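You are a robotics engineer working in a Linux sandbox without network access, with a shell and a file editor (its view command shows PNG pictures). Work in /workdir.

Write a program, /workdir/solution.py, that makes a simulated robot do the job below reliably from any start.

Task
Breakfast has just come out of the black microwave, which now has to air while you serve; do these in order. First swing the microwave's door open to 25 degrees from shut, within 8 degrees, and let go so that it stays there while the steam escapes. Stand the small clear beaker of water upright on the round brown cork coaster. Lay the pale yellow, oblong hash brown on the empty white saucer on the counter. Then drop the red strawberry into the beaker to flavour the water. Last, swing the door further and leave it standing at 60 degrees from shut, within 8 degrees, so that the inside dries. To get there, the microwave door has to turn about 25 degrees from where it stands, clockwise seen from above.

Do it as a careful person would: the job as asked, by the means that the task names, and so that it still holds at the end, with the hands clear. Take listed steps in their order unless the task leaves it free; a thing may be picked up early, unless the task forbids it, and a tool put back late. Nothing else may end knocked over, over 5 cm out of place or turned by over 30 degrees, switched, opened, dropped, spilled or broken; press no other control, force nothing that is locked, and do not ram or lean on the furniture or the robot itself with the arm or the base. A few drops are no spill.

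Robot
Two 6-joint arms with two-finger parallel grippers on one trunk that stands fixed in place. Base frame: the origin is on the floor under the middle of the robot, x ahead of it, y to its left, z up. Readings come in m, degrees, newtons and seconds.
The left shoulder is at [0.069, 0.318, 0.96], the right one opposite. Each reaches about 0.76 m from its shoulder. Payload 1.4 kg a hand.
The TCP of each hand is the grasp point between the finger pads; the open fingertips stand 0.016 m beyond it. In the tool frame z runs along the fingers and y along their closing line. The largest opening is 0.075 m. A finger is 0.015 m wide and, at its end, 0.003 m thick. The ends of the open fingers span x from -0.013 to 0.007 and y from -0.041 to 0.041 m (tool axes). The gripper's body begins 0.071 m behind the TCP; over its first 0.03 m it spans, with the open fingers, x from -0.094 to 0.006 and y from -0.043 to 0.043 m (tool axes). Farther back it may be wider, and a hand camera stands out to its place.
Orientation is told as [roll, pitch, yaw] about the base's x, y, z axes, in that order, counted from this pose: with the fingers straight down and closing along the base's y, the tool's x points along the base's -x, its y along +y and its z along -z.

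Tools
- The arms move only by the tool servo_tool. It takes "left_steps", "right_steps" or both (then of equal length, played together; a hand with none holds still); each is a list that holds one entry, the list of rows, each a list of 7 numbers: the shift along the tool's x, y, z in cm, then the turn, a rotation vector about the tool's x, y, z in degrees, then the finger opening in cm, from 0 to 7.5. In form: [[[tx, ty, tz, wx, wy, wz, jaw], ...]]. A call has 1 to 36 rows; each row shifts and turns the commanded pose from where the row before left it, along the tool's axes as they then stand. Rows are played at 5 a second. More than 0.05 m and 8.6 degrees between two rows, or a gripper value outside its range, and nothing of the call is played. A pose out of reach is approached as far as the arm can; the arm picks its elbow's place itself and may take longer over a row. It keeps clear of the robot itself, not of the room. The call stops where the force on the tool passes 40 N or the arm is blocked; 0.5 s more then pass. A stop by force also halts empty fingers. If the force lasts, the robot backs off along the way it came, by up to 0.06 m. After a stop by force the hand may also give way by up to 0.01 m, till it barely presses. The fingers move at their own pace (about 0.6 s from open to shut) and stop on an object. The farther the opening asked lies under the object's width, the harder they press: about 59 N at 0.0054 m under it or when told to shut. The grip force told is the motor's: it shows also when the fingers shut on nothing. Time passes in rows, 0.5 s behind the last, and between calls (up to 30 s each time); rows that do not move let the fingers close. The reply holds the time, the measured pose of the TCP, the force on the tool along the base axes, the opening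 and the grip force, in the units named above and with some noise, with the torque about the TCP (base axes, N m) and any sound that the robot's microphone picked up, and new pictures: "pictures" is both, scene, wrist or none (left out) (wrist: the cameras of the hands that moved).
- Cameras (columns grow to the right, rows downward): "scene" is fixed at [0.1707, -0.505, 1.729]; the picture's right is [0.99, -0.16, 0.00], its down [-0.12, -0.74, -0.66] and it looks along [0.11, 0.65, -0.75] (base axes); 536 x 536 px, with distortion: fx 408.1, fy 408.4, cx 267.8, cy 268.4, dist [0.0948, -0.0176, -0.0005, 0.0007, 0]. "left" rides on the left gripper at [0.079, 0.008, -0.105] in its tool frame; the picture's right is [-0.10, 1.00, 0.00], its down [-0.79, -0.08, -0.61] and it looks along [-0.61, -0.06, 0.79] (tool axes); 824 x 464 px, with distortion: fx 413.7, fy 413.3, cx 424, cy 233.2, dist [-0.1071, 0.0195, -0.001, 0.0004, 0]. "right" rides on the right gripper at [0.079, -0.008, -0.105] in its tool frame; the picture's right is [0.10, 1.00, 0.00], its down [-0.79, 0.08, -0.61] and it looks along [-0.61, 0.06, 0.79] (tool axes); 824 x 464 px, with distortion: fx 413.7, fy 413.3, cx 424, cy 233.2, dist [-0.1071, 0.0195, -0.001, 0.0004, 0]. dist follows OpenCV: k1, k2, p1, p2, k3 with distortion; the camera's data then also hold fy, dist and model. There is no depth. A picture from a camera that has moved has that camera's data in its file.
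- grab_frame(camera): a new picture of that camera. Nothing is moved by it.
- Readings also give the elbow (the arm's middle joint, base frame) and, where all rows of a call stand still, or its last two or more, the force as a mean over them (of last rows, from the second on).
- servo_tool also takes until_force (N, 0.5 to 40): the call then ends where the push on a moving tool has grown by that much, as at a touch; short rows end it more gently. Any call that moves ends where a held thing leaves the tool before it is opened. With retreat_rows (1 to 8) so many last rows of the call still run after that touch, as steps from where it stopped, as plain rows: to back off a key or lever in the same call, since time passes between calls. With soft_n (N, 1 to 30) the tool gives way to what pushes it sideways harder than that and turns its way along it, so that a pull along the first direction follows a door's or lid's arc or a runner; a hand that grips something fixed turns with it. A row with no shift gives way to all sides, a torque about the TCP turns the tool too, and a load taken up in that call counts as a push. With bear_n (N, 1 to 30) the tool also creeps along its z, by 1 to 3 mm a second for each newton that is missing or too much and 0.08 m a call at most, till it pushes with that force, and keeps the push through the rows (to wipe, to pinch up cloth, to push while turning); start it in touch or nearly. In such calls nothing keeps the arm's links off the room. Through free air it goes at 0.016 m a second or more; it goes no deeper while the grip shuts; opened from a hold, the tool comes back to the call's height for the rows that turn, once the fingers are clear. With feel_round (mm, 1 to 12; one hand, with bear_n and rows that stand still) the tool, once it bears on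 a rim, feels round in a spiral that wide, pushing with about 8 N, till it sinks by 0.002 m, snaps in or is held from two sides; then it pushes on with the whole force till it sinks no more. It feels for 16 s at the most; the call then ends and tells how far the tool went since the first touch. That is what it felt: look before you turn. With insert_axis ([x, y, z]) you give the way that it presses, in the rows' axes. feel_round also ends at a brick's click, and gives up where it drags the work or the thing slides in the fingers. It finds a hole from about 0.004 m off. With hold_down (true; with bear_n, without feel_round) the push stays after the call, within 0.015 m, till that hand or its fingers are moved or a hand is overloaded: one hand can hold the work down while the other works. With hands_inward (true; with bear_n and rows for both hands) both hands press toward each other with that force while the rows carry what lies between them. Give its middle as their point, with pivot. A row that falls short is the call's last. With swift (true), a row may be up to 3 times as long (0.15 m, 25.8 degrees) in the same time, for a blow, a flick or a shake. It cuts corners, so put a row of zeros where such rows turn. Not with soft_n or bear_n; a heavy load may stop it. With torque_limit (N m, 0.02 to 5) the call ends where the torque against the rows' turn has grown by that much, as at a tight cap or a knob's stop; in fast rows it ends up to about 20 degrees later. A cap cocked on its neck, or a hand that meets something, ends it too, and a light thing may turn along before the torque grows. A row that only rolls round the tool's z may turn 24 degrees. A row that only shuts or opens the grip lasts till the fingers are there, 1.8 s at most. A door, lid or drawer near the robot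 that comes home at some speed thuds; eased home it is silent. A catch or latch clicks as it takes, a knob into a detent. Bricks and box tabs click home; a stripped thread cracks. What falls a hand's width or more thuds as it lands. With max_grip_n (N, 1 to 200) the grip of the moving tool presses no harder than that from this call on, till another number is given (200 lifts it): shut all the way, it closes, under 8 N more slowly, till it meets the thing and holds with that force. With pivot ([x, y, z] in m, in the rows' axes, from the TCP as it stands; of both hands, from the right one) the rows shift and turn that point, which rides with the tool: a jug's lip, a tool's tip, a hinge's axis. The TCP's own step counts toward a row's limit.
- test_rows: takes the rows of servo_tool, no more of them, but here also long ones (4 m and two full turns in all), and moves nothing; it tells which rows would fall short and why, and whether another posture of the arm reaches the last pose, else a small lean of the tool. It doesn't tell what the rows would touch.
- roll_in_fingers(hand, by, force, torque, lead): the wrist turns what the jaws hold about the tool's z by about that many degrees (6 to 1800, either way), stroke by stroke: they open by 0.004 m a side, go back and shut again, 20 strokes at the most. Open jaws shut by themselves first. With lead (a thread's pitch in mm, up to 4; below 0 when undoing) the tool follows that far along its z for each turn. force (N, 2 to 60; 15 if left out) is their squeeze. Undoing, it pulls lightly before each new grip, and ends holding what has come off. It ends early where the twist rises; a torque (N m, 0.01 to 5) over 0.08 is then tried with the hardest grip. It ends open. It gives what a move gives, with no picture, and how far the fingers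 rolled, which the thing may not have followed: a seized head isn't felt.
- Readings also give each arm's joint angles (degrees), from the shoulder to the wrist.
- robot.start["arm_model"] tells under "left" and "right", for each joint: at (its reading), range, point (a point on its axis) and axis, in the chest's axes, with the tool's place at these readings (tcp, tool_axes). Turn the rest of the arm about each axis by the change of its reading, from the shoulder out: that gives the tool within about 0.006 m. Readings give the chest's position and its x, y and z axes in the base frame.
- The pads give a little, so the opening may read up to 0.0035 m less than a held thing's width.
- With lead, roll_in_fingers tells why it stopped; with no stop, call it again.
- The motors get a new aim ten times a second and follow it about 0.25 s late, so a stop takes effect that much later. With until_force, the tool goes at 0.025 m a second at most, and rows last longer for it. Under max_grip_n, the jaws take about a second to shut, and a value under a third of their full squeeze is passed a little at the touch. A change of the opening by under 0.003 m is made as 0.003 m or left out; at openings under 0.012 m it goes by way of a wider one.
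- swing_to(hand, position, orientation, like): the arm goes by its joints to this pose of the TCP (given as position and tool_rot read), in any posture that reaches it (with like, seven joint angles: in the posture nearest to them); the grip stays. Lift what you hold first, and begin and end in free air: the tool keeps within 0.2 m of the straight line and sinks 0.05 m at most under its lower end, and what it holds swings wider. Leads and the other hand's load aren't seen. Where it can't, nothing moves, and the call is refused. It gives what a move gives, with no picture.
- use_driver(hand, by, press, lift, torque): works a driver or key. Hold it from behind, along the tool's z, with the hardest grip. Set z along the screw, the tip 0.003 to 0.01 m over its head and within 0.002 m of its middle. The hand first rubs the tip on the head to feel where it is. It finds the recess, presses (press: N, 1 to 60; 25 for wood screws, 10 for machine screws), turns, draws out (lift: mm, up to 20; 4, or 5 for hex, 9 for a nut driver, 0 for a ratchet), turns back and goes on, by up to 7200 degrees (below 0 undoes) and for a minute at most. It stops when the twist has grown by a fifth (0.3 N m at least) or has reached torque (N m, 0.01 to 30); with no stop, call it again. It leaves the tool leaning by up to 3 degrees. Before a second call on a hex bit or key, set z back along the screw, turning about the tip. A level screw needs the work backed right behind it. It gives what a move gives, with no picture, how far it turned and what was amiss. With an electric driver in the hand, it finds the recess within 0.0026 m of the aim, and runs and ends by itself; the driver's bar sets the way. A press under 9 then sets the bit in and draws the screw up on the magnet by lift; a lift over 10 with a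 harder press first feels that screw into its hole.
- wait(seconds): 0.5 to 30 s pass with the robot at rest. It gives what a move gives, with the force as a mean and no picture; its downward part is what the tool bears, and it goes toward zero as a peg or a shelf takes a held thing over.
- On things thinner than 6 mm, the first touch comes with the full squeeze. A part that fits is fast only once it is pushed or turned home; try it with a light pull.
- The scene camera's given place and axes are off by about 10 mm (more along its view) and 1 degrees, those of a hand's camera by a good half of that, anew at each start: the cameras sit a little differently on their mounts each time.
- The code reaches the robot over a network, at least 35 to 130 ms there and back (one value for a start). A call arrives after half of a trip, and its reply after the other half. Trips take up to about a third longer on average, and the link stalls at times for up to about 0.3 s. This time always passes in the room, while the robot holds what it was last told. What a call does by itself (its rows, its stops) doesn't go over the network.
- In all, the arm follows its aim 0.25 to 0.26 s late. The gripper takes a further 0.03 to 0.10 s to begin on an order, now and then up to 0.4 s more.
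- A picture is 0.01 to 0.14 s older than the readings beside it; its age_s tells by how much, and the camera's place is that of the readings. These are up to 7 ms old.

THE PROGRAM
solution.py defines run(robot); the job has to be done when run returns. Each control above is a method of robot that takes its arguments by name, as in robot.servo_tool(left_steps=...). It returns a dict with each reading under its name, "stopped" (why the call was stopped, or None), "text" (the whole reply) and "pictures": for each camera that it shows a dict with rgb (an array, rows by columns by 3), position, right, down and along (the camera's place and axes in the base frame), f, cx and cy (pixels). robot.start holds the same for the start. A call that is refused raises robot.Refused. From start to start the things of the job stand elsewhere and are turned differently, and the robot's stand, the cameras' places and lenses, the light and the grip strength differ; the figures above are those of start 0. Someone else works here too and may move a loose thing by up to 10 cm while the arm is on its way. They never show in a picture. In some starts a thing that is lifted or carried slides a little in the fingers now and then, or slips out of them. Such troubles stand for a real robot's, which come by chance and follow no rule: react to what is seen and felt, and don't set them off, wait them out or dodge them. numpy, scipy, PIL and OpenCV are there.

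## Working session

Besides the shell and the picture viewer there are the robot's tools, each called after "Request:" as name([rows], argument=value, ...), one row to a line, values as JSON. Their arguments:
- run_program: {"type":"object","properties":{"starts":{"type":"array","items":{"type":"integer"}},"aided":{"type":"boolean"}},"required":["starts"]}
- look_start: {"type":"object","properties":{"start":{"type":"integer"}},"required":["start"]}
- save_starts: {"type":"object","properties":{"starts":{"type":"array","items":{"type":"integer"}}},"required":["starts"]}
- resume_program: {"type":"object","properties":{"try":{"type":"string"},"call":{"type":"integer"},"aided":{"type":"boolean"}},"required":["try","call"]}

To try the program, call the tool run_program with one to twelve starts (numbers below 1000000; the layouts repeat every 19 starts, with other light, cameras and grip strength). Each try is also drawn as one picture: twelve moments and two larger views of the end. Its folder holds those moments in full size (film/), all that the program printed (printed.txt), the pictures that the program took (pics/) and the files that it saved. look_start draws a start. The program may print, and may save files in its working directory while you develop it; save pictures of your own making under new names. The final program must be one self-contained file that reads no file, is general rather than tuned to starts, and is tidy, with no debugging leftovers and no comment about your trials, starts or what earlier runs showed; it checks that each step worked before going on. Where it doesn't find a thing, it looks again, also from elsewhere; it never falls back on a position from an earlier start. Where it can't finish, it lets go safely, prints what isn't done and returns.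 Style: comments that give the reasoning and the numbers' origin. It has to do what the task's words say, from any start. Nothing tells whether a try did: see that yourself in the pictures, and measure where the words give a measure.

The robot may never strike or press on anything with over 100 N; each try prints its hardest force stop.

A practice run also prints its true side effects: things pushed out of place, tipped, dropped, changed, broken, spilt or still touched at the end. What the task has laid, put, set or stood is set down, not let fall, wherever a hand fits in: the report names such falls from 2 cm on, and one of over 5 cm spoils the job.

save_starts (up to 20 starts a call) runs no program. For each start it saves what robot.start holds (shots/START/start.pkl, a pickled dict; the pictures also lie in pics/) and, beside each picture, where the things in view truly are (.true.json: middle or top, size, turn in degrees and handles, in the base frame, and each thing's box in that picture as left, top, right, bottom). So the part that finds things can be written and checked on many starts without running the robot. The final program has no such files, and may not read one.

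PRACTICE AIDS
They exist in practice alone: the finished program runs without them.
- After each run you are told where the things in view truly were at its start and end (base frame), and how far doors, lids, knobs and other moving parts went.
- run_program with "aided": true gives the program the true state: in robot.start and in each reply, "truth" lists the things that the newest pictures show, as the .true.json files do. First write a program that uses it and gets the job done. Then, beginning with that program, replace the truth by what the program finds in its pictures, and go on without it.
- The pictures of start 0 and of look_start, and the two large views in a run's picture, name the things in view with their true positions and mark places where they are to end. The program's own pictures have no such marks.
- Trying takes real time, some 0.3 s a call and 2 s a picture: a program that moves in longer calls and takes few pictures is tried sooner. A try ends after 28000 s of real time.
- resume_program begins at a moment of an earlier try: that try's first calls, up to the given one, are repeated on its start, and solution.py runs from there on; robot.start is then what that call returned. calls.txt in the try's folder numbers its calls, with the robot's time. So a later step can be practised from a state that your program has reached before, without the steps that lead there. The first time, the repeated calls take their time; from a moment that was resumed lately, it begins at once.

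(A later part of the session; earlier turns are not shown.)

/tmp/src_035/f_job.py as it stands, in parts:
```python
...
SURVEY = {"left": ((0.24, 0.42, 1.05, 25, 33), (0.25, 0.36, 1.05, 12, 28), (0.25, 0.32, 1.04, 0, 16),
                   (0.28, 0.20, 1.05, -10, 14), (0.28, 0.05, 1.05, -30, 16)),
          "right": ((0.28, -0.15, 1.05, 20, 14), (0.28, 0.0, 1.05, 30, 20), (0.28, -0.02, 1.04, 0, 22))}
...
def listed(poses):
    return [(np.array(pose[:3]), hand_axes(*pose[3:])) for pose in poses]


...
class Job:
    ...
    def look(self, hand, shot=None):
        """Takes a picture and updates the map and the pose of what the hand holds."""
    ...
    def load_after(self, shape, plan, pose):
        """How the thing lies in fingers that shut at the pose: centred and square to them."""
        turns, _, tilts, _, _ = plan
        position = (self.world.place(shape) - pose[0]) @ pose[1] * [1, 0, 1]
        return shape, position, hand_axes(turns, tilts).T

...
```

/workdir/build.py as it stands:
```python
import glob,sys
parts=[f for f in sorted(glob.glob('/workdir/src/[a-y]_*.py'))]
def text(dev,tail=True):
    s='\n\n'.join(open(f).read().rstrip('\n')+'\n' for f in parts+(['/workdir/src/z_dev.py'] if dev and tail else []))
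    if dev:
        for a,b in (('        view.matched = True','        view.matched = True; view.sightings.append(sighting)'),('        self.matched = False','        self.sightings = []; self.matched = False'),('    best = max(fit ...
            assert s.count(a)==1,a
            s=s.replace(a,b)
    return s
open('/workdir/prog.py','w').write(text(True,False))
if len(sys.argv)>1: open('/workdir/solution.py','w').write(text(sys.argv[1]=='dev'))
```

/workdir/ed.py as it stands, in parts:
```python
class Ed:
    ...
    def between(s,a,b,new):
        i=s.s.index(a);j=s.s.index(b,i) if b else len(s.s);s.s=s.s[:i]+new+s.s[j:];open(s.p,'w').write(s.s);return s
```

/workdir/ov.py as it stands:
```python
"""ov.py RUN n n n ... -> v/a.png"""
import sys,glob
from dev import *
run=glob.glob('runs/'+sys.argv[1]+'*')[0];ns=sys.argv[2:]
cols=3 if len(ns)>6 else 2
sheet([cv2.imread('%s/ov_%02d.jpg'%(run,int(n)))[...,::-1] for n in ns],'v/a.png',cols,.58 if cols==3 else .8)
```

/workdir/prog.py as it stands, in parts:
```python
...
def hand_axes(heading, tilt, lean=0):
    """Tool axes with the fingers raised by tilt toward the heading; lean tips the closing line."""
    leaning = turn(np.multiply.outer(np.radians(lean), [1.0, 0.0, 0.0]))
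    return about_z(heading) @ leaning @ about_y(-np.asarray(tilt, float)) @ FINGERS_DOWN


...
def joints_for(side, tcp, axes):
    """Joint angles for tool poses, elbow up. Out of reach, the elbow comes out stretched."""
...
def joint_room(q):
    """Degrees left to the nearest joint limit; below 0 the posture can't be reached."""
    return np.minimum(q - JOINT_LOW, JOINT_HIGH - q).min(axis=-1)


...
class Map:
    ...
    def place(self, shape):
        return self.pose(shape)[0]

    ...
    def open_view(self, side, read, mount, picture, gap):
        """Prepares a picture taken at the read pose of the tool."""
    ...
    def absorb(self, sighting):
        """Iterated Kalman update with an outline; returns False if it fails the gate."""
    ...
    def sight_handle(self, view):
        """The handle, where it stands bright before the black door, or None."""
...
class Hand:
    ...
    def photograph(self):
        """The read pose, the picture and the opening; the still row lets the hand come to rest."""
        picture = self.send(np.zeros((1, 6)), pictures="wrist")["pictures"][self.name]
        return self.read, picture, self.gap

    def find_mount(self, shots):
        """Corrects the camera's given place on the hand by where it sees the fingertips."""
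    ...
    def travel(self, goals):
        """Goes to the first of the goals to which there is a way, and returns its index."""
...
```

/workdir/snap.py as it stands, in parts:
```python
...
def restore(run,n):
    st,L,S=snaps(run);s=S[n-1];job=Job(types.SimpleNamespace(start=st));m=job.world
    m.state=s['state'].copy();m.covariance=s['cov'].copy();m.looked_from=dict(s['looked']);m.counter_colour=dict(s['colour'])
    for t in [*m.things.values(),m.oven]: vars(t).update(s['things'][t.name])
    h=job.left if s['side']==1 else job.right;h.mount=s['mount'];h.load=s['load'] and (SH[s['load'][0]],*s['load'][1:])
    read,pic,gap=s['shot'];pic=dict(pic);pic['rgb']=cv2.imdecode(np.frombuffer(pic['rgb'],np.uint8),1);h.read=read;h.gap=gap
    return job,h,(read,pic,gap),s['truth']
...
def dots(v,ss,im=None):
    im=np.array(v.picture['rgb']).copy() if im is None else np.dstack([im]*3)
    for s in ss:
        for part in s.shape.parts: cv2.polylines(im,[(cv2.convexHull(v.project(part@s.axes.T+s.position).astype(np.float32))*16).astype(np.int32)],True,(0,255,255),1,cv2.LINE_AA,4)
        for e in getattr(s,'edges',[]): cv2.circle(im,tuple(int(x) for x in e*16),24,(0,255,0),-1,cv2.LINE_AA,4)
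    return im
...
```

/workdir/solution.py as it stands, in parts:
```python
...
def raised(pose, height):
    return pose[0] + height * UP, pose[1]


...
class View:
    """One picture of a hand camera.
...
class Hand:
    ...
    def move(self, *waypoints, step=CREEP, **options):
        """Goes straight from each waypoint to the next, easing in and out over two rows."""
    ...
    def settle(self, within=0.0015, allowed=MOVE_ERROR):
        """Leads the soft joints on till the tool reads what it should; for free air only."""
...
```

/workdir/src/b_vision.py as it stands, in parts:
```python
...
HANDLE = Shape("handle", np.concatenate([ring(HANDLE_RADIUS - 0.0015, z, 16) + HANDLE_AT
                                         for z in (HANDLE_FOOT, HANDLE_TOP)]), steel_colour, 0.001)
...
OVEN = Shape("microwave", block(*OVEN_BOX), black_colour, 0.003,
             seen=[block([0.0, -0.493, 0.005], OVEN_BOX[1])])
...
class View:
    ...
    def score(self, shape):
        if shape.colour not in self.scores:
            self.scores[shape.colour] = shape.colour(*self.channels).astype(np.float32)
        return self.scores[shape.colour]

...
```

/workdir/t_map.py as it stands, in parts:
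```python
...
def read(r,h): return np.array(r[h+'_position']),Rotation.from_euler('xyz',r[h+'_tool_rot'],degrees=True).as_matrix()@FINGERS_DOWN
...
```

```bash
cd /workdir && cat > tmp_a.py <<'E'
from ed import Ed
e=Ed('f_job.py')
e.between('''            shots = []
            for pose in listed(SURVEY[hand.name]):''','''            views += [self.look(hand, shot)''','''            shots, poses = [], listed(SURVEY[hand.name])
            # Drawn back, the camera has more bare counter behind the fingertips, should it need that.
            for pose in poses + [(position - [0.04, 0, 0], axes) for position, axes in poses[::-1]]:
                hand.travel([pose])
                shots.append(hand.photograph())
                if len(shots) >= len(poses) and hand.find_mount(shots):
                    break
''')
E
python tmp_a.py && python build.py && sed -n 1,200p fake.py | grep -n "find_mount\|def \|survey" | head -30; cat > tmp_b.py <<'E'
from snap import *
for name,side in (('left',1),('right',-1)):
    for p in SURVEY[name]:
        print(name,p,[int(joint_room(joints_for(side,np.array([[p[0]+dx,p[1],p[2]]]),hand_axes(p[3],p[4])[None]))[0]) for dx in (0,-.04)])
E
python tmp_b.py
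```

```text
10:    def __init__(s,st):
12:    def servo_tool(s,left_steps=None,right_steps=None,**kw):
21:def setup(n,move=None):
23:    def look(hand,shot=None):
27:        def gg(width,force,h=h): h.jaw=0;rb.gap[h.name]=h.gap=width
30:    def pick(shape):
39:    def conf(hand,thing):
65:    def desc(h):
68:        def sj(o,h=h,f=h.set_jaw,**kw):
left (0.24, 0.42, 1.05, 25, 33) [22, 17]
left (0.25, 0.36, 1.05, 12, 28) [16, 11]
left (0.25, 0.32, 1.04, 0, 16) [8, 4]
left (0.28, 0.2, 1.05, -10, 14) [7, 5]
left (0.28, 0.05, 1.05, -30, 16) [8, 8]
right (0.28, -0.15, 1.05, 20, 14) [7, 6]
right (0.28, 0.0, 1.05, 30, 20) [10, 10]
right (0.28, -0.02, 1.04, 0, 22) [8, 7]
```

```bash
cd /workdir && cat > tmp_b.py <<'E'
import glob,re
out=[]
for f in sorted(glob.glob('runs/0[23]*/log.txt')):
    if int(f[5:8])<22: continue
    L=open(f).read().split('\n');cur=None
    for i,l in enumerate(L):
        if l.startswith('>> pick_up'): cur=l[11:]
        if cur and re.search(r"max_grip_n': (2.2|1.5)\}",l):
            m=re.search(r'err \[([^\]]*)\].*F \[([^\]]*)\] gap (\S+) (\S+)',l);e=[float(x) for x in m[1].split()];F=[float(x) for x in m[2].split(',')]
            j=i
            while "max_grip_n': 200" in L[j+1]: j+=1
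            g=re.search(r'gap (\S+) (\S+)',L[j+1])
            out.append((cur,e[2],F[2],float(g[1]) if g else -1,f[5:-8]))
import numpy as np
for n in ('hash brown','strawberry'):
    a=np.array([o[1:4] for o in out if o[0]==n]);print(n,len(a),np.percentile(a,[0,5,25,50,75,95,100],axis=0).T.round(4))
for o in out:
    if o[1]>1.6 or o[2]>4.5: print(o)
E
python tmp_b.py
```

```text
hash brown 74 [[-2.5    -1.7    -0.8    -0.3     0.175   1.235   5.8   ]
 [-1.6    -0.87    0.2     0.8     1.6     2.635  11.1   ]
 [ 0.      0.      0.0528  0.0532  0.0539  0.0549  0.0633]]
strawberry 64 [[-3.1    -2.185  -1.125  -0.25    0.425   2.665   5.3   ]
 [-1.7    -1.355  -0.325   0.3     0.825   1.755  10.9   ]
 [ 0.0307  0.0311  0.0319  0.0323  0.0325  0.033   0.0423]]
('strawberry', 2.8, 0.1, 0.0317, '025_start5701')
('hash brown', 1.9, -0.2, 0.052, '025_start5706')
('strawberry', 1.8, -0.7, 0.0322, '033_start7616')
('strawberry', 3.2, 0.5, 0.0321, '034_start9500')
('hash brown', 5.8, 11.1, 0.0633, '035_start3816')
('strawberry', 5.3, 10.9, 0.0423, '035_start3816')
('strawberry', 1.9, 5.8, 0.0423, '035_start3816')
('strawberry', 3.2, -0.8, 0.0324, '035_start9514')
```

```bash
cd /workdir && cat > tmp_a.py <<'E'
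from ed import Ed
e=Ed('f_job.py')
e('''            load = self.load_after(shape, plan, hand.pose)
''','''            if hand.read[0][2] > hand.wanted[0][2] + 0.004:  # fingers that stand on the counter can't shut
                hand.sag = np.zeros(6)
                hand.move(raised(hand.pose, 0.002))
                hand.settle()
            load = self.load_after(shape, plan, hand.pose)
''')
E
python tmp_a.py && python build.py dev && awk 'length>110' src/[a-y]*.py; cat >> solution.py <<'E'
View.fingertips = lambda self, mount: None
E
```

```text
(no output)
```

Request:
run_program(starts=[3816])

```text
start 3816: the program ran to its end; ended at 293 s after 181 calls; force stops 0; side effects: none; picture: runs/036_start3816/film.png
truly, at the start (base frame, m): microwave door middle [0.443, 0.626, 1.006], turned to 0.0 degrees (shut 0.0, open 100.0); water beaker middle [0.41, -0.052, 0.89], turned 53.0 degrees; cork coaster middle [0.308, 0.123, 0.853], turned -86.0 degrees; hash brown middle [0.41, 0.172, 0.858], turned -8.0 degrees; side saucer middle [0.37, 0.303, 0.863], turned 96.0 degrees; strawberry middle [0.338, 0.015, 0.865], turned 82.0 degrees; funnel middle [0.548, -0.273, 0.97], turned -90.0 degrees; microwave time dial middle [0.418, 0.377, 1.012], turned to 0.0 degrees (shut 0.0, open 330.0); microwave stop button middle [0.427, 0.399, 0.901], slid to -0.0 (shut 0.0, open 0.002); microwave start button middle [0.427, 0.355, 0.901], slid to -0.0 (shut 0.0, open 0.002); serving board middle [0.626, -0.184, 0.97], turned -90.0 degrees; serving board middle [0.626, -0.152, 0.963], turned -90.0 degrees; board rack middle [0.626, -0.104, 0.915], turned -90.0 degrees; serving board middle [0.626, -0.12, 0.985], turned -90.0 degrees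; toothpick canister middle [0.335, 0.865, 0.925], turned -90.0 degrees; serving board middle [0.626, -0.088, 0.968], turned -90.0 degrees
truly, at the end (base frame, m): microwave door middle [0.269, 0.711, 1.006], turned to 60.4 degrees (shut 0.0, open 100.0); water beaker middle [0.304, 0.122, 0.896], turned 52.0 degrees; cork coaster middle [0.308, 0.123, 0.853], turned -86.0 degrees; hash brown middle [0.37, 0.304, 0.873], turned 33.0 degrees; side saucer middle [0.37, 0.303, 0.863], turned 96.0 degrees; strawberry middle [0.309, 0.119, 0.913], turned 63.0 degrees; funnel middle [0.548, -0.273, 0.97], turned -90.0 degrees; kettle lid middle [-0.275, 0.4, 1.06], turned -90.0 degrees; utensil holder middle [0.383, -0.548, 1.237], turned -90.0 degrees; stove kettle middle [-0.287, 0.39, 1.034], turned -140.0 degrees; teaspoon middle [0.373, -0.543, 1.245], turned 77.0 degrees; table fork middle [0.395, -0.537, 1.263], turned 92.0 degrees; serving board middle [0.626, -0.184, 0.97], turned -90.0 degrees; serving board middle [0.626, -0.152, 0.963], turned -90.0 degrees; serving board middle [0.626, -0.12, 0.985], turned -90.0 degrees; toothpick canister middle [0.335, 0.865, 0.925], turned -90.0 degrees
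truly, parts that move: microwave door turns from 0 (shut) to 100 (open) degrees: 0 at the start, 0 to 60.4 on the way, 60.4 at the end; microwave time dial turns from 0 (shut) to 330 (open) degrees: 0 at the start, 0 to 0 on the way, 0 at the end; microwave stop button slides from 0 (shut) to 2 (open) mm: -0 at the start, -0 to -0 on the way, -0 at the end; microwave start button slides from 0 (shut) to 2 (open) mm: -0 at the start, -0 to -0 on the way, -0 at the end; microwave turntable turns from 0 (shut) to 90 (open) degrees: 0 at the start, 0 to 0 on the way, 0 at the end
```

```bash
cd /workdir && python build.py dev && grep -B9 -A1 "max_grip_n': 2.2}\|max_grip_n': 1.5}" runs/036_start3816/log.txt | cut -c1-170; grep "HELD\|LOOK 1[0-9] " runs/036_start3816/log.txt | cut -c1-60,100-220 | tail -12
```

```text
 #96 t161.7 l n3 jaw6.8 [0.3995 0.1679 0.8743] err [-1.2  0.2  6.1] 0.4 F [-3.7, 0.1, 11.0] gap 0.0675 0.1 {'until_force': 22.0}  
 #97 t162.5 l n1 jaw6.8 [0.3994 0.1679 0.8743] err [-1.3  0.2  6.1] 0.2 F [-4.4, -1.0, 12.2] gap 0.0675 0.1   
 #98 t163.3 l n1 jaw6.8 [0.3992 0.1679 0.8743] err [-1.5  0.2  6.1] 0.2 F [-7.2, 0.3, 11.1] gap 0.0675 0.2   
 #99 t164.2 l n1 jaw6.8 [0.3992 0.1678 0.8743] err [-1.5  0.1  6.1] 0.2 F [-6.5, 0.6, 11.5] gap 0.0675 0.1   
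 #100 t164.9 l n1 jaw6.8 [0.3992 0.1678 0.8743] err [-1.5  0.1  6.1] 0.2 F [-6.2, 0.2, 11.8] gap 0.0675 0.1   
SETTLE 6.3 6.3 
 #101 t166.4 l n4 jaw6.8 [0.3986 0.1679 0.8761] err [-0.6  0.1 -0.2] 0.1 F [1.6, -0.8, -1.6] gap 0.0675 0.0   
SETTLE 0.6 0.6 
 #102 t167.4 l n2 jaw6.3 [0.3985 0.1678 0.8761] err [-0.7 -0.  -0.2] 0.1 F [0.3, -0.9, -1.5] gap 0.0626 0.1   
 #103 t168.8 l n3 jaw5.7 [0.3987 0.1679 0.8762] err [-0.5  0.1 -0.1] 0.1 F [-0.4, 0.3, -1.5] gap 0.0567 0.0 {'max_grip_n': 2.2}  
 #104 t169.6 l n1 jaw6.2 [0.3987 0.1678 0.8763] err [-0.5 -0.  -0. ] 0.1 F [-0.9, 0.1, -1.5] gap 0.0616 0.1 {'max_grip_n': 200}  
--
 #137 t220.9 l n3 jaw5.5 [0.3386 0.0157 0.8701] err [-0.2 -1.3  5.8] 0.9 F [0.8, -4.1, 10.7] gap 0.0549 0.1 {'until_force': 22.0}  
 #138 t221.8 l n1 jaw5.5 [0.3383 0.0152 0.8699] err [-0.5 -1.8  5.6] 0.9 F [-0.9, -3.8, 10.8] gap 0.0549 0.2   
 #139 t222.6 l n1 jaw5.5 [0.3384 0.0154 0.8699] err [-0.4 -1.6  5.6] 0.7 F [-4.7, 2.1, 8.2] gap 0.0549 0.1   
 #140 t223.4 l n1 jaw5.5 [0.3384 0.0156 0.8698] err [-0.4 -1.4  5.5] 0.7 F [-4.3, 2.4, 8.2] gap 0.0549 0.1   
 #141 t224.2 l n1 jaw5.5 [0.3385 0.0156 0.8698] err [-0.3 -1.4  5.5] 0.7 F [-4.8, 1.2, 7.5] gap 0.0549 0.8   
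SETTLE 5.9 5.7 
 #142 t225.4 l n3 jaw5.5 [0.3388 0.0167 0.872 ] err [0.3 1.1 0.2] 0.3 F [0.7, -0.7, -1.0] gap 0.0549 0.2   
SETTLE 1.1 1.1 
 #143 t226.7 l n2 jaw4.2 [0.3387 0.0165 0.8721] err [0.2 0.9 0.3] 0.2 F [1.0, -1.6, -1.4] gap 0.042 0.1   
 #144 t228.1 l n3 jaw3.6 [0.3388 0.0168 0.872 ] err [0.3 1.2 0.2] 0.3 F [-0.1, -1.0, -0.6] gap 0.036 0.1 {'max_grip_n': 1.5}  
 #145 t229.1 l n1 jaw4.1 [0.3387 0.0166 0.8721] err [0.2 1.  0.3] 0.3 F [0.6, -1.8, -0.2] gap 0.0409 0.0 {'max_grip_n': 200}  
LOOK 14 r lev 0.8462 door 0.0 coas v0.8 s1.00 f1.0 x1| sauc 9 x0| stra v1.0 s1.00 f1.0 x0| beak v1.0 s0.78 f0.5 x0|  
LOOK 15 r lev 0.8460 door 0.0 coas v1.0 s1.00 f1.0 x2| sauc 9 x0| stra v1.0 s1.00 f1.0 x0| beak v1.0 s0.78 f0.5 x0| hand v0.3 s1.00 f0.9 x0|  
LOOK 16 r lev 0.8459 door 0.0 coas v1.0 s1.00 f0.9 x1| sauc 8 x0| stra v1.0 s1.00 f0.9 x0| beak v1.0 s0.75 f0.6 x1| hand v0.3 s1.00 f0.8 x0| micr v0.2 s0.80 f0.8 x1|  
LOOK 17 l lev 0.8459 door 0.0 hand v0.8 s0.90 f0.8 x1|  
LOOK 18 l lev 0.8455 door 24.6 coas v0.6 s1.00 f0.9 x4| sauc0.8 x0|  
LOOK 19 l lev 0.8458 door 23.5 sauc v0.6 s1.00 f1.0 x1| hash.9 x1| door v0.6 s0.85 f0.7 x3|  
LOOK 23 r lev 0.8458 door 23.5 hash v0.6 s1.00 f0.9 x3| stra  0.7 50.9] rot [-0.  1.  0.] v1.0 s0.66 true []
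LOOK 24 r lev 0.8457 door 23.5 coas v0.3 s1.00 f1.0 x1| sauc.9 x3|  HELD beaker [26.4 -1.3 50.9] rot [-1.  1.  0.] v1.0 s0.73 true []
LOOK 29 l lev 0.8460 door 23.4   HELD hash brown [ 8.   0.9  []
LOOK 30 l lev 0.8458 door 23.5 sauc v0.7 s0.86 f0.8 x4|  HEL-1. 32.] v0.8 s0.80 true []
LOOK 35 l lev 0.8458 door 23.6 coas v0.2 s1.00 f0.9 x3| beak-1.   0.7 26.6] rot [ 1. -3. 70.] v0.6 s0.71 true []
LOOK 36 l lev 0.8458 door 23.5 coas v0.6 s0.92 f0.9 x16| bea[-1.7  0.4 26.8] rot [-2.  3. 75.] v0.6 s0.69 true []
```

Request:
run_program(starts=[11416,11400,11401,11402,11403,11404,11405,11406])

```text
start 11416: the program ran to its end; ended at 282 s after 154 calls; force stops 0; side effects: none; picture: runs/037_start11416/film.png
truly, at the start (base frame, m): microwave door middle [0.443, 0.626, 1.006], turned to 0.0 degrees (shut 0.0, open 100.0); water beaker middle [0.41, -0.052, 0.89], turned 53.0 degrees; cork coaster middle [0.308, 0.123, 0.853], turned -86.0 degrees; hash brown middle [0.41, 0.172, 0.858], turned -8.0 degrees; side saucer middle [0.37, 0.303, 0.863], turned 96.0 degrees; strawberry middle [0.338, 0.015, 0.865], turned 82.0 degrees; funnel middle [0.548, -0.273, 0.97], turned -90.0 degrees; microwave time dial middle [0.418, 0.377, 1.012], turned to 0.0 degrees (shut 0.0, open 330.0); microwave stop button middle [0.427, 0.399, 0.901], slid to -0.0 (shut 0.0, open 0.002); microwave start button middle [0.427, 0.355, 0.901], slid to -0.0 (shut 0.0, open 0.002); serving board middle [0.626, -0.184, 0.97], turned -90.0 degrees; serving board middle [0.626, -0.152, 0.963], turned -90.0 degrees; board rack middle [0.626, -0.104, 0.915], turned -90.0 degrees; serving board middle [0.626, -0.12, 0.985], turned -90.0 degrees; toothpick canister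 middle [0.335, 0.865, 0.925], turned -90.0 degrees; serving board middle [0.626, -0.088, 0.968], turned -90.0 degrees
truly, at the end (base frame, m): microwave door middle [0.269, 0.712, 1.006], turned to 60.6 degrees (shut 0.0, open 100.0); water beaker middle [0.304, 0.126, 0.896], turned 53.0 degrees; cork coaster middle [0.308, 0.123, 0.853], turned -86.0 degrees; hash brown middle [0.37, 0.304, 0.873], turned 32.0 degrees; side saucer middle [0.37, 0.303, 0.863], turned 96.0 degrees; strawberry middle [0.298, 0.121, 0.904], turned 70.0 degrees; funnel middle [0.548, -0.273, 0.97], turned -90.0 degrees; kettle lid middle [-0.275, 0.4, 1.06], turned -90.0 degrees; stove kettle middle [-0.287, 0.39, 1.034], turned -140.0 degrees; serving board middle [0.626, -0.184, 0.97], turned -90.0 degrees; serving board middle [0.626, -0.152, 0.963], turned -90.0 degrees; serving board middle [0.626, -0.12, 0.985], turned -90.0 degrees; toothpick canister middle [0.335, 0.865, 0.925], turned -90.0 degrees; serving board middle [0.626, -0.088, 0.968], turned -90.0 degrees; stone coaster middle [0.504, 0.065, 0.91], turned -90.0 degrees; frying pan middle [-0.362, 0.67, 0.963], turned -15.0 degrees
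truly, parts that move: microwave door turns from 0 (shut) to 100 (open) degrees: 0 at the start, 0 to 60.7 on the way, 60.6 at the end; microwave time dial turns from 0 (shut) to 330 (open) degrees: 0 at the start, 0 to 0 on the way, 0 at the end; microwave stop button slides from 0 (shut) to 2 (open) mm: -0 at the start, -0 to -0 on the way, -0 at the end; microwave start button slides from 0 (shut) to 2 (open) mm: -0 at the start, -0 to -0 on the way, -0 at the end; microwave turntable turns from 0 (shut) to 90 (open) degrees: 0 at the start, 0 to 0 on the way, 0 at the end

start 11400: the program ran to its end; ended at 258 s after 147 calls; force stops 0; side effects: none; picture: runs/037_start11400/film.png
truly, at the start (base frame, m): microwave door middle [0.493, 0.626, 1.006], turned to -0.0 degrees (shut 0.0, open 100.0); water beaker middle [0.429, -0.019, 0.89], turned -106.0 degrees; cork coaster middle [0.36, 0.124, 0.853], turned -176.0 degrees; hash brown middle [0.453, 0.154, 0.858], turned 3.0 degrees; side saucer middle [0.397, 0.317, 0.863], turned -88.0 degrees; strawberry middle [0.53, -0.042, 0.865], turned 39.0 degrees; funnel middle [0.611, -0.273, 0.97], turned -90.0 degrees; toothpick canister middle [0.385, 0.865, 0.925], turned -90.0 degrees; microwave stop button middle [0.477, 0.399, 0.901], slid to -0.0 (shut 0.0, open 0.002); microwave start button middle [0.477, 0.355, 0.901], slid to -0.0 (shut 0.0, open 0.002); microwave time dial middle [0.468, 0.377, 1.012], turned to 0.0 degrees (shut 0.0, open 330.0); serving board middle [0.689, -0.184, 0.97], turned -90.0 degrees; serving board middle [0.689, -0.152, 0.963], turned -90.0 degrees; jute shopping bag middle [0.414, -0.68, 0.805], turned -90.0 degrees; board rack middle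 [0.689, -0.104, 0.915], turned -90.0 degrees; serving board middle [0.689, -0.12, 0.985], turned -90.0 degrees
truly, at the end (base frame, m): microwave door middle [0.318, 0.712, 1.006], turned to 60.8 degrees (shut 0.0, open 100.0); water beaker middle [0.36, 0.127, 0.896], turned -106.0 degrees; cork coaster middle [0.36, 0.124, 0.853], turned -176.0 degrees; hash brown middle [0.398, 0.315, 0.873], turned -87.0 degrees; side saucer middle [0.397, 0.317, 0.863], turned -88.0 degrees; strawberry middle [0.359, 0.126, 0.913], turned 8.0 degrees; toothpick canister middle [0.385, 0.865, 0.925], turned -90.0 degrees; funnel middle [0.611, -0.273, 0.97], turned -90.0 degrees; kettle lid middle [-0.225, 0.4, 1.06], turned -90.0 degrees; stove kettle middle [-0.237, 0.39, 1.034], turned -140.0 degrees
truly, parts that move: microwave door turns from 0 (shut) to 100 (open) degrees: -0 at the start, -0 to 60.8 on the way, 60.8 at the end; microwave stop button slides from 0 (shut) to 2 (open) mm: -0 at the start, -0 to -0 on the way, -0 at the end; microwave start button slides from 0 (shut) to 2 (open) mm: -0 at the start, -0 to -0 on the way, -0 at the end; microwave time dial turns from 0 (shut) to 330 (open) degrees: 0 at the start, 0 to 0 on the way, 0 at the end; microwave turntable turns from 0 (shut) to 90 (open) degrees: 0 at the start, 0 to 0 on the way, 0 at the end

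start 11401: the program ran to its end; ended at 272 s after 164 calls; force stops 0; side effects: none; picture: runs/037_start11401/film.png
truly, at the start (base frame, m): microwave door middle [0.493, 0.626, 1.006], turned to 0.0 degrees (shut 0.0, open 100.0); water beaker middle [0.427, -0.03, 0.89], turned -67.0 degrees; cork coaster middle [0.405, 0.101, 0.853], turned -177.0 degrees; hash brown middle [0.49, 0.234, 0.858], turned -94.0 degrees; side saucer middle [0.374, 0.244, 0.865], turned -110.0 degrees; strawberry middle [0.542, -0.022, 0.865], turned -55.0 degrees; microwave start button middle [0.477, 0.355, 0.901], slid to -0.0 (shut 0.0, open 0.002); microwave stop button middle [0.477, 0.399, 0.901], slid to -0.0 (shut 0.0, open 0.002); microwave time dial middle [0.468, 0.377, 1.012], turned to 0.0 degrees (shut 0.0, open 330.0); stone coaster middle [0.565, 0.067, 0.888], turned -90.0 degrees; stone coaster middle [0.565, 0.067, 0.877], turned -90.0 degrees; stone coaster middle [0.566, 0.065, 0.899], turned -90.0 degrees; stone coaster middle [0.565, 0.065, 0.91], turned -90.0 degrees; saucer middle [0.627, 0.22, 0.863], turned -80.0 degrees; stone coaster middle [0.566, 0.064, 0.866], turned -90.0 degrees; stone coaster middle [0.568, 0.064, 0.855], turned -90.0 degrees
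truly, at the end (base frame, m): microwave door middle [0.318, 0.712, 1.006], turned to 60.9 degrees (shut 0.0, open 100.0); water beaker middle [0.407, 0.104, 0.896], turned -29.0 degrees; cork coaster middle [0.405, 0.101, 0.853], turned -177.0 degrees; hash brown middle [0.374, 0.241, 0.873], turned -113.0 degrees; side saucer middle [0.374, 0.245, 0.863], turned -111.0 degrees; strawberry middle [0.41, 0.104, 0.913], turned -73.0 degrees; kettle lid middle [-0.225, 0.4, 1.06], turned -90.0 degrees; stove kettle middle [-0.237, 0.39, 1.034], turned -140.0 degrees; funnel middle [0.609, -0.273, 0.97], turned -90.0 degrees; toothpick canister middle [0.385, 0.865, 0.925], turned -90.0 degrees; frying pan middle [-0.312, 0.67, 0.963], turned -15.0 degrees
truly, parts that move: microwave door turns from 0 (shut) to 100 (open) degrees: 0 at the start, 0 to 60.9 on the way, 60.9 at the end; microwave start button slides from 0 (shut) to 2 (open) mm: -0 at the start, -0 to -0 on the way, -0 at the end; microwave stop button slides from 0 (shut) to 2 (open) mm: -0 at the start, -0 to -0 on the way, -0 at the end; microwave time dial turns from 0 (shut) to 330 (open) degrees: 0 at the start, 0 to 0 on the way, 0 at the end; microwave turntable turns from 0 (shut) to 90 (open) degrees: 0 at the start, 0 to 0 on the way, 0 at the end

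start 11402: the program ran to its end; ended at 273 s after 159 calls; force stops 0; side effects: none; picture: runs/037_start11402/film.png
truly, at the start (base frame, m): microwave door middle [0.493, 0.626, 1.006], turned to 0.0 degrees (shut 0.0, open 100.0); water beaker middle [0.392, -0.06, 0.89], turned 65.0 degrees; cork coaster middle [0.379, 0.105, 0.853], turned -119.0 degrees; hash brown middle [0.494, 0.18, 0.858], turned -90.0 degrees; side saucer middle [0.389, 0.25, 0.863], turned -90.0 degrees; strawberry middle [0.487, 0.009, 0.865], turned -58.0 degrees; microwave start button middle [0.477, 0.355, 0.901], slid to -0.0 (shut 0.0, open 0.002); microwave stop button middle [0.477, 0.399, 0.901], slid to -0.0 (shut 0.0, open 0.002); microwave time dial middle [0.468, 0.377, 1.012], turned to 0.0 degrees (shut 0.0, open 330.0); funnel middle [0.612, -0.273, 0.97], turned -90.0 degrees; saucer middle [0.629, 0.22, 0.863], turned -80.0 degrees; stone coaster middle [0.568, 0.067, 0.888], turned -90.0 degrees; stone coaster middle [0.568, 0.067, 0.877], turned -90.0 degrees; stone coaster middle [0.569, 0.065, 0.899], turned -90.0 degrees; stone coaster middle [0.569, 0.064, 0.866], turned -90.0 degrees; stone coaster middle [0.571, 0.064, 0.855], turned -90.0 degrees
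truly, at the end (base frame, m): microwave door middle [0.319, 0.711, 1.006], turned to 60.3 degrees (shut 0.0, open 100.0); water beaker middle [0.381, 0.107, 0.896], turned 65.0 degrees; cork coaster middle [0.379, 0.105, 0.853], turned -119.0 degrees; hash brown middle [0.388, 0.253, 0.873], turned -119.0 degrees; side saucer middle [0.389, 0.25, 0.863], turned -90.0 degrees; strawberry middle [0.377, 0.104, 0.907], turned -31.0 degrees; toothpick canister middle [0.385, 0.865, 0.925], turned -90.0 degrees; utensil holder middle [0.433, -0.548, 1.237], turned -90.0 degrees; funnel middle [0.612, -0.273, 0.97], turned -90.0 degrees; kettle lid middle [-0.225, 0.4, 1.06], turned -90.0 degrees; stove kettle middle [-0.237, 0.39, 1.034], turned -140.0 degrees
truly, parts that move: microwave door turns from 0 (shut) to 100 (open) degrees: 0 at the start, 0 to 60.3 on the way, 60.3 at the end; microwave start button slides from 0 (shut) to 2 (open) mm: -0 at the start, -0 to -0 on the way, -0 at the end; microwave stop button slides from 0 (shut) to 2 (open) mm: -0 at the start, -0 to -0 on the way, -0 at the end; microwave time dial turns from 0 (shut) to 330 (open) degrees: 0 at the start, 0 to 0 on the way, 0 at the end; microwave turntable turns from 0 (shut) to 90 (open) degrees: 0 at the start, 0 to 0 on the way, 0 at the end

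start 11403: the program ran to its end; ended at 402 s after 187 calls; force stops 0; side effects: none; picture: runs/037_start11403/film.png
truly, at the start (base frame, m): microwave door middle [0.493, 0.626, 1.006], turned to 0.0 degrees (shut 0.0, open 100.0); water beaker middle [0.368, -0.081, 0.89], turned -82.0 degrees; cork coaster middle [0.397, 0.144, 0.853], turned 168.0 degrees; hash brown middle [0.495, 0.19, 0.858], turned -81.0 degrees; side saucer middle [0.405, 0.329, 0.863], turned -3.0 degrees; strawberry middle [0.347, 0.066, 0.865], turned -168.0 degrees; microwave start button middle [0.477, 0.355, 0.901], slid to -0.0 (shut 0.0, open 0.002); microwave stop button middle [0.477, 0.399, 0.901], slid to -0.0 (shut 0.0, open 0.002); microwave time dial middle [0.468, 0.377, 1.012], turned to 0.0 degrees (shut 0.0, open 330.0); funnel middle [0.633, -0.287, 0.97], turned -90.0 degrees; saucer middle [0.65, 0.206, 0.863], turned -80.0 degrees; stone coaster middle [0.588, 0.053, 0.888], turned -90.0 degrees; stone coaster middle [0.588, 0.053, 0.877], turned -90.0 degrees; stone coaster middle [0.589, 0.051, 0.899], turned -90.0 degrees; stone coaster middle [0.588, 0.051, 0.91], turned -90.0 degrees; stone coaster middle [0.589, 0.05, 0.866], turned -90.0 degrees
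truly, at the end (base frame, m): microwave door middle [0.32, 0.71, 1.006], turned to 60.2 degrees (shut 0.0, open 100.0); water beaker middle [0.399, 0.145, 0.896], turned -83.0 degrees; cork coaster middle [0.397, 0.144, 0.853], turned 168.0 degrees; hash brown middle [0.399, 0.326, 0.872], turned -151.0 degrees; side saucer middle [0.405, 0.329, 0.863], turned -3.0 degrees; strawberry middle [0.399, 0.15, 0.904], turned -84.0 degrees; toothpick canister middle [0.385, 0.865, 0.925], turned -90.0 degrees; kettle lid middle [-0.225, 0.4, 1.06], turned -90.0 degrees; funnel middle [0.633, -0.287, 0.97], turned -90.0 degrees; stove kettle middle [-0.237, 0.39, 1.034], turned -140.0 degrees
truly, parts that move: microwave door turns from 0 (shut) to 100 (open) degrees: 0 at the start, 0 to 60.2 on the way, 60.2 at the end; microwave start button slides from 0 (shut) to 2 (open) mm: -0 at the start, -0 to -0 on the way, -0 at the end; microwave stop button slides from 0 (shut) to 2 (open) mm: -0 at the start, -0 to -0 on the way, -0 at the end; microwave time dial turns from 0 (shut) to 330 (open) degrees: 0 at the start, 0 to 0 on the way, 0 at the end; microwave turntable turns from 0 (shut) to 90 (open) degrees: 0 at the start, 0 to 0 on the way, 0 at the end
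Trouble: this hold leaves too little room, so the hash brown is taken anew

start 11404: the program ran to its end; ended at 299 s after 166 calls; force stops 0; side effects: none; picture: runs/037_start11404/film.png
truly, at the start (base frame, m): microwave door middle [0.493, 0.676, 1.006], turned to 0.0 degrees (shut 0.0, open 100.0); water beaker middle [0.425, -0.038, 0.89], turned 56.0 degrees; cork coaster middle [0.43, 0.115, 0.853], turned 73.0 degrees; hash brown middle [0.476, 0.23, 0.858], turned -90.0 degrees; side saucer middle [0.371, 0.3, 0.863], turned -90.0 degrees; strawberry middle [0.512, -0.014, 0.865], turned -108.0 degrees; microwave start button middle [0.477, 0.404, 0.901], slid to -0.0 (shut 0.0, open 0.002); funnel middle [0.593, -0.223, 0.97], turned -90.0 degrees; microwave stop button middle [0.477, 0.449, 0.901], slid to -0.0 (shut 0.0, open 0.002); microwave time dial middle [0.468, 0.427, 1.012], turned to 0.0 degrees (shut 0.0, open 330.0); stone coaster middle [0.549, 0.117, 0.888], turned -90.0 degrees; stone coaster middle [0.549, 0.117, 0.877], turned -90.0 degrees; stone coaster middle [0.55, 0.115, 0.899], turned -90.0 degrees; stone coaster middle [0.549, 0.115, 0.91], turned -90.0 degrees; serving board middle [0.671, -0.134, 0.97], turned -90.0 degrees; saucer middle [0.611, 0.27, 0.863], turned -80.0 degrees
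truly, at the end (base frame, m): microwave door middle [0.32, 0.76, 1.006], turned to 59.9 degrees (shut 0.0, open 100.0); water beaker middle [0.432, 0.116, 0.896], turned 56.0 degrees; cork coaster middle [0.43, 0.115, 0.853], turned 73.0 degrees; hash brown middle [0.371, 0.3, 0.873], turned -79.0 degrees; side saucer middle [0.371, 0.3, 0.863], turned -90.0 degrees; strawberry middle [0.427, 0.122, 0.913], turned -119.0 degrees; kettle lid middle [-0.225, 0.45, 1.06], turned -90.0 degrees; stove kettle middle [-0.237, 0.44, 1.034], turned -140.0 degrees; funnel middle [0.593, -0.223, 0.97], turned -90.0 degrees; toothpick canister middle [0.385, 0.915, 0.925], turned -90.0 degrees; frying pan middle [-0.312, 0.72, 0.963], turned -15.0 degrees
truly, parts that move: microwave door turns from 0 (shut) to 100 (open) degrees: 0 at the start, 0 to 60 on the way, 59.9 at the end; microwave start button slides from 0 (shut) to 2 (open) mm: -0 at the start, -0 to -0 on the way, -0 at the end; microwave stop button slides from 0 (shut) to 2 (open) mm: -0 at the start, -0 to -0 on the way, -0 at the end; microwave time dial turns from 0 (shut) to 330 (open) degrees: 0 at the start, 0 to 0 on the way, 0 at the end; microwave turntable turns from 0 (shut) to 90 (open) degrees: 0 at the start, 0 to 0 on the way, 0 at the end
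Trouble: the door's handle is not in front of the hand

start 11405: the program ran to its end; ended at 319 s after 186 calls; force stops 0; side effects: none; picture: runs/037_start11405/film.png
truly, at the start (base frame, m): microwave door middle [0.493, 0.676, 1.006], turned to 0.0 degrees (shut 0.0, open 100.0); water beaker middle [0.382, -0.134, 0.89], turned -27.0 degrees; cork coaster middle [0.36, 0.11, 0.853], turned 87.0 degrees; hash brown middle [0.473, 0.182, 0.858], turned -92.0 degrees; side saucer middle [0.384, 0.389, 0.863], turned -91.0 degrees; strawberry middle [0.367, 0.19, 0.865], turned -15.0 degrees; microwave start button middle [0.477, 0.404, 0.901], slid to -0.0 (shut 0.0, open 0.002); microwave stop button middle [0.477, 0.449, 0.901], slid to -0.0 (shut 0.0, open 0.002); microwave time dial middle [0.468, 0.427, 1.012], turned to 0.0 degrees (shut 0.0, open 330.0); funnel middle [0.6, -0.223, 0.97], turned -90.0 degrees; stone coaster middle [0.556, 0.117, 0.888], turned -90.0 degrees; stone coaster middle [0.556, 0.117, 0.877], turned -90.0 degrees; stone coaster middle [0.557, 0.115, 0.899], turned -90.0 degrees; saucer middle [0.618, 0.27, 0.863], turned -80.0 degrees; stone coaster middle [0.557, 0.114, 0.866], turned -90.0 degrees; stone coaster middle [0.559, 0.114, 0.855], turned -90.0 degrees
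truly, at the end (base frame, m): microwave door middle [0.32, 0.759, 1.006], turned to 59.7 degrees (shut 0.0, open 100.0); water beaker middle [0.36, 0.111, 0.896], turned -26.0 degrees; cork coaster middle [0.36, 0.11, 0.853], turned 86.0 degrees; hash brown middle [0.381, 0.388, 0.873], turned -163.0 degrees; side saucer middle [0.384, 0.389, 0.863], turned -91.0 degrees; strawberry middle [0.356, 0.108, 0.907], turned 82.0 degrees; kettle lid middle [-0.225, 0.45, 1.06], turned -90.0 degrees; utensil holder middle [0.433, -0.498, 1.237], turned -90.0 degrees; stove kettle middle [-0.237, 0.44, 1.034], turned -140.0 degrees; funnel middle [0.6, -0.223, 0.97], turned -90.0 degrees; toothpick canister middle [0.385, 0.915, 0.925], turned -90.0 degrees
truly, parts that move: microwave door turns from 0 (shut) to 100 (open) degrees: 0 at the start, 0 to 59.7 on the way, 59.7 at the end; microwave start button slides from 0 (shut) to 2 (open) mm: -0 at the start, -0 to -0 on the way, -0 at the end; microwave stop button slides from 0 (shut) to 2 (open) mm: -0 at the start, -0 to -0 on the way, -0 at the end; microwave time dial turns from 0 (shut) to 330 (open) degrees: 0 at the start, 0 to 0 on the way, 0 at the end; microwave turntable turns from 0 (shut) to 90 (open) degrees: 0 at the start, 0 to 0 on the way, 0 at the end
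Trouble: this hold leaves too little room, so the hash brown is taken anew

start 11406: the program ran to its end; ended at 320 s after 168 calls; force stops 0; side effects: none; picture: runs/037_start11406/film.png
truly, at the start (base frame, m): microwave door middle [0.493, 0.626, 1.006], turned to 0.0 degrees (shut 0.0, open 100.0); water beaker middle [0.465, -0.097, 0.89], turned -16.0 degrees; cork coaster middle [0.419, 0.064, 0.853], turned -53.0 degrees; hash brown middle [0.534, 0.091, 0.858], turned 81.0 degrees; side saucer middle [0.399, 0.257, 0.863], turned -129.0 degrees; strawberry middle [0.546, -0.034, 0.865], turned 123.0 degrees; microwave start button middle [0.477, 0.355, 0.901], slid to -0.0 (shut 0.0, open 0.002); microwave stop button middle [0.477, 0.399, 0.901], slid to -0.0 (shut 0.0, open 0.002); microwave time dial middle [0.468, 0.377, 1.012], turned to 0.0 degrees (shut 0.0, open 330.0); funnel middle [0.668, -0.273, 0.97], turned -90.0 degrees; stone coaster middle [0.624, 0.067, 0.888], turned -90.0 degrees; stone coaster middle [0.624, 0.067, 0.877], turned -90.0 degrees; stone coaster middle [0.624, 0.065, 0.91], turned -90.0 degrees; stone coaster middle [0.625, 0.065, 0.899], turned -90.0 degrees; stone coaster middle [0.625, 0.064, 0.866], turned -90.0 degrees; stone coaster middle [0.627, 0.064, 0.855], turned -90.0 degrees
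truly, at the end (base frame, m): microwave door middle [0.319, 0.711, 1.006], turned to 60.5 degrees (shut 0.0, open 100.0); water beaker middle [0.42, 0.064, 0.896], turned -15.0 degrees; cork coaster middle [0.419, 0.064, 0.853], turned -53.0 degrees; hash brown middle [0.4, 0.256, 0.873], turned -19.0 degrees; side saucer middle [0.399, 0.257, 0.863], turned -130.0 degrees; strawberry middle [0.423, 0.06, 0.904], turned 114.0 degrees; toothpick canister middle [0.385, 0.865, 0.925], turned -90.0 degrees; utensil holder middle [0.433, -0.548, 1.237], turned -90.0 degrees; kettle lid middle [-0.225, 0.4, 1.06], turned -90.0 degrees; stove kettle middle [-0.237, 0.39, 1.034], turned -140.0 degrees
truly, parts that move: microwave door turns from 0 (shut) to 100 (open) degrees: 0 at the start, 0 to 60.5 on the way, 60.5 at the end; microwave start button slides from 0 (shut) to 2 (open) mm: -0 at the start, -0 to -0 on the way, -0 at the end; microwave stop button slides from 0 (shut) to 2 (open) mm: -0 at the start, -0 to -0 on the way, -0 at the end; microwave time dial turns from 0 (shut) to 330 (open) degrees: 0 at the start, 0 to 0 on the way, 0 at the end; microwave turntable turns from 0 (shut) to 90 (open) degrees: 0 at the start, 0 to 0 on the way, 0 at the end
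```

```bash
cd /workdir && grep -B6 -A12 "!! pull_door" runs/037_start11404/log.txt | grep -v "^ #" | cut -c1-200; for d in runs/037_*; do echo -n "$d "; awk '/>> pull_door/{exit} /^LOOK/{n++} END{print n" survey looks"}' $d/log.txt; done
```

```text
>> pull_door 
LOOK 9 l lev 0.8497 door 0.0   
!! pull_door the door's handle is not in front of the hand
>> inspect 
LOOK 10 l lev 0.8498 door 0.0 sauc v0.5 s1.00 f1.2 x1| hash v1.0 s0.95 f0.9 x1| hand v1.0 s1.00 f0.9 x2| micr v0.4 s0.96 f0.9 x0|  
>> pull_door 
LOOK 11 l lev 0.8498 door 0.0 hand v0.7 s1.00 f0.7 x1|  
runs/037_start11400 8 survey looks
runs/037_start11401 8 survey looks
runs/037_start11402 8 survey looks
runs/037_start11403 8 survey looks
runs/037_start11404 8 survey looks
runs/037_start11405 8 survey looks
runs/037_start11406 8 survey looks
runs/037_start11416 8 survey looks
```

```bash
cd /workdir && python ov.py 037_start11404 1 9 10 11; grep "^LOOK" runs/037_start11404/log.txt | head -8 | cut -c1-220
```

```text
LOOK 1 l lev 0.8508 door 0.0 hash v1.0 s0.95 f0.9 x0| hand v1.0 s0.89 f0.9 x0| micr v0.4 s0.96 f0.9 x1| LOST ['coaster', 'saucer', 'strawberry', 'beaker'] 
LOOK 2 l lev 0.8470 door 0.0 hash v1.0 s1.00 f0.9 x2| coas v1.0 s1.00 f1.0 x1| sauc v0.9 s0.98 f0.8 x1| stra v1.0 s1.00 f0.9 x0| micr v0.4 s0.86 f0.9 x6| LOST ['beaker'] 
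LOOK 3 l lev 0.8469 door 0.0 coas v0.7 s1.00 f1.0 x0| sauc v1.0 s1.00 f0.6 x0| hash v0.8 s0.98 f0.9 x0| stra v1.0 s1.00 f0.9 x0| beak v1.0 s0.98 f0.3 x0|  
LOOK 4 l lev 0.8472 door 0.0 coas v1.0 s1.00 f1.0 x0| sauc v0.8 s0.86 f0.5 x1| hash v0.8 s1.00 f1.0 x2| beak v0.6 s0.67 f0.4 x1|  
LOOK 5 l lev 0.8484 door 0.0 coas v1.0 s1.00 f1.0 x0| hash v0.9 s0.98 f1.0 x2| stra v1.0 s1.00 f0.9 x1| beak v1.0 s0.80 f0.6 x4|  
LOOK 6 r lev 0.8481 door 0.0 coas v0.5 s1.00 f0.9 x1| sauc v1.0 s0.83 f0.6 x3| hash v0.4 s1.00 f0.7 x0| beak v1.0 s0.84 f0.6 x3| hand v0.5 s0.97 f0.8 x3|  
LOOK 7 r lev 0.8492 door 0.0 coas v1.0 s1.00 f1.0 x1| sauc v0.7 s0.83 f0.5 x2| hash v0.9 s0.98 f0.9 x0| beak v1.0 s0.84 f0.6 x1|  
LOOK 8 r lev 0.8497 door 0.0 coas v1.0 s1.00 f1.0 x3| sauc v0.5 s0.97 f1.0 x1| hash v1.0 s1.00 f0.8 x0| beak v1.0 s0.84 f0.7 x0|  
```

View /workdir/v/a.png

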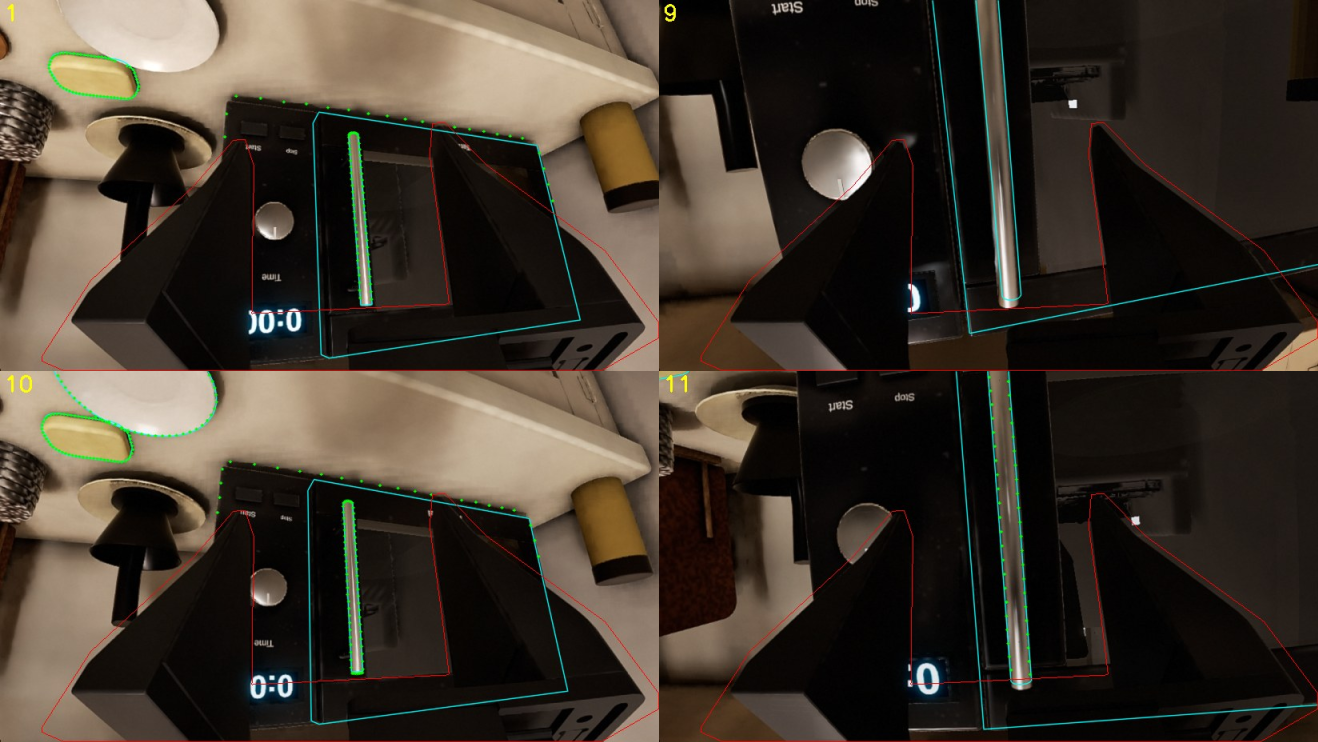

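```bash
cd /workdir && python build.py >/dev/null; cat > tmp_b.py <<'E'
from snap import *
job,h,shot,T=restore('037_start11404',9);w=job.world
v=w.open_view(h.side,shot[0],h.mount,shot[1],shot[2])
s=w.sight_handle(v)
print(s and ('v%.2f s%.2f f%.2f'%(s.visible,s.support,s.filled),s.position-w.place(OVEN)), w.counter_colour)
if s: print(w.absorb(s),getattr(s,'surprise',None))
cv2.imwrite('v/a.png',np.hstack([dots(v,[s]),np.dstack([g(v.score(HANDLE),255,0)]*3)])[...,::-1])
E
python tmp_b.py; sed -n '/^def bar_merit/,/^def front_merit/p' src/b_vision.py
```

```text
('v0.77 s0.00 f0.00', array([-0.0004,  0.0052,  0.0014])) {1: array([5.3047, 5.1915, 5.018 ], dtype=float32), -1: array([5.3158, 5.1819, 4.9906], dtype=float32)}
True 0.008080753615030392
def bar_merit(view, hinges, axes):
    """How well each pose of the door shows the handle, a bright upright bar on black."""
    places = hinges + axes @ HANDLE_AT
    sideways = np.cross(UP, places - view.camera[0])
    sideways = 2.2 * HANDLE_RADIUS * sideways / norm(sideways)[:, None]
    along = np.linspace(HANDLE_FOOT + 0.004, HANDLE_TOP - 0.004, 14)
    heights = np.concatenate([along, [HANDLE_FOOT - 0.008, HANDLE_TOP + 0.008]])
    bar = places[:, None] + heights[:, None] * UP
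    score = view.score(HANDLE)
    middle, left, right = (view.sample(score, view.project(bar + k * sideways[:, None]))
                           for k in (0, 1, -1))
    seen = view.sample(view.free, view.project(bar)) * (view.depth(bar) > 0.04)
    ridge = np.clip(middle - np.maximum(left, right), 0, 0.5) * seen
    # The bar must be there all along its length, and must stop at its ends.
    present = ridge[:, :-2].sum(axis=1) / np.maximum(seen[:, :-2].sum(axis=1), 10)
    return present - 0.2 * ridge[:, -2:].sum(axis=1)


def front_merit(view, hinges):
```

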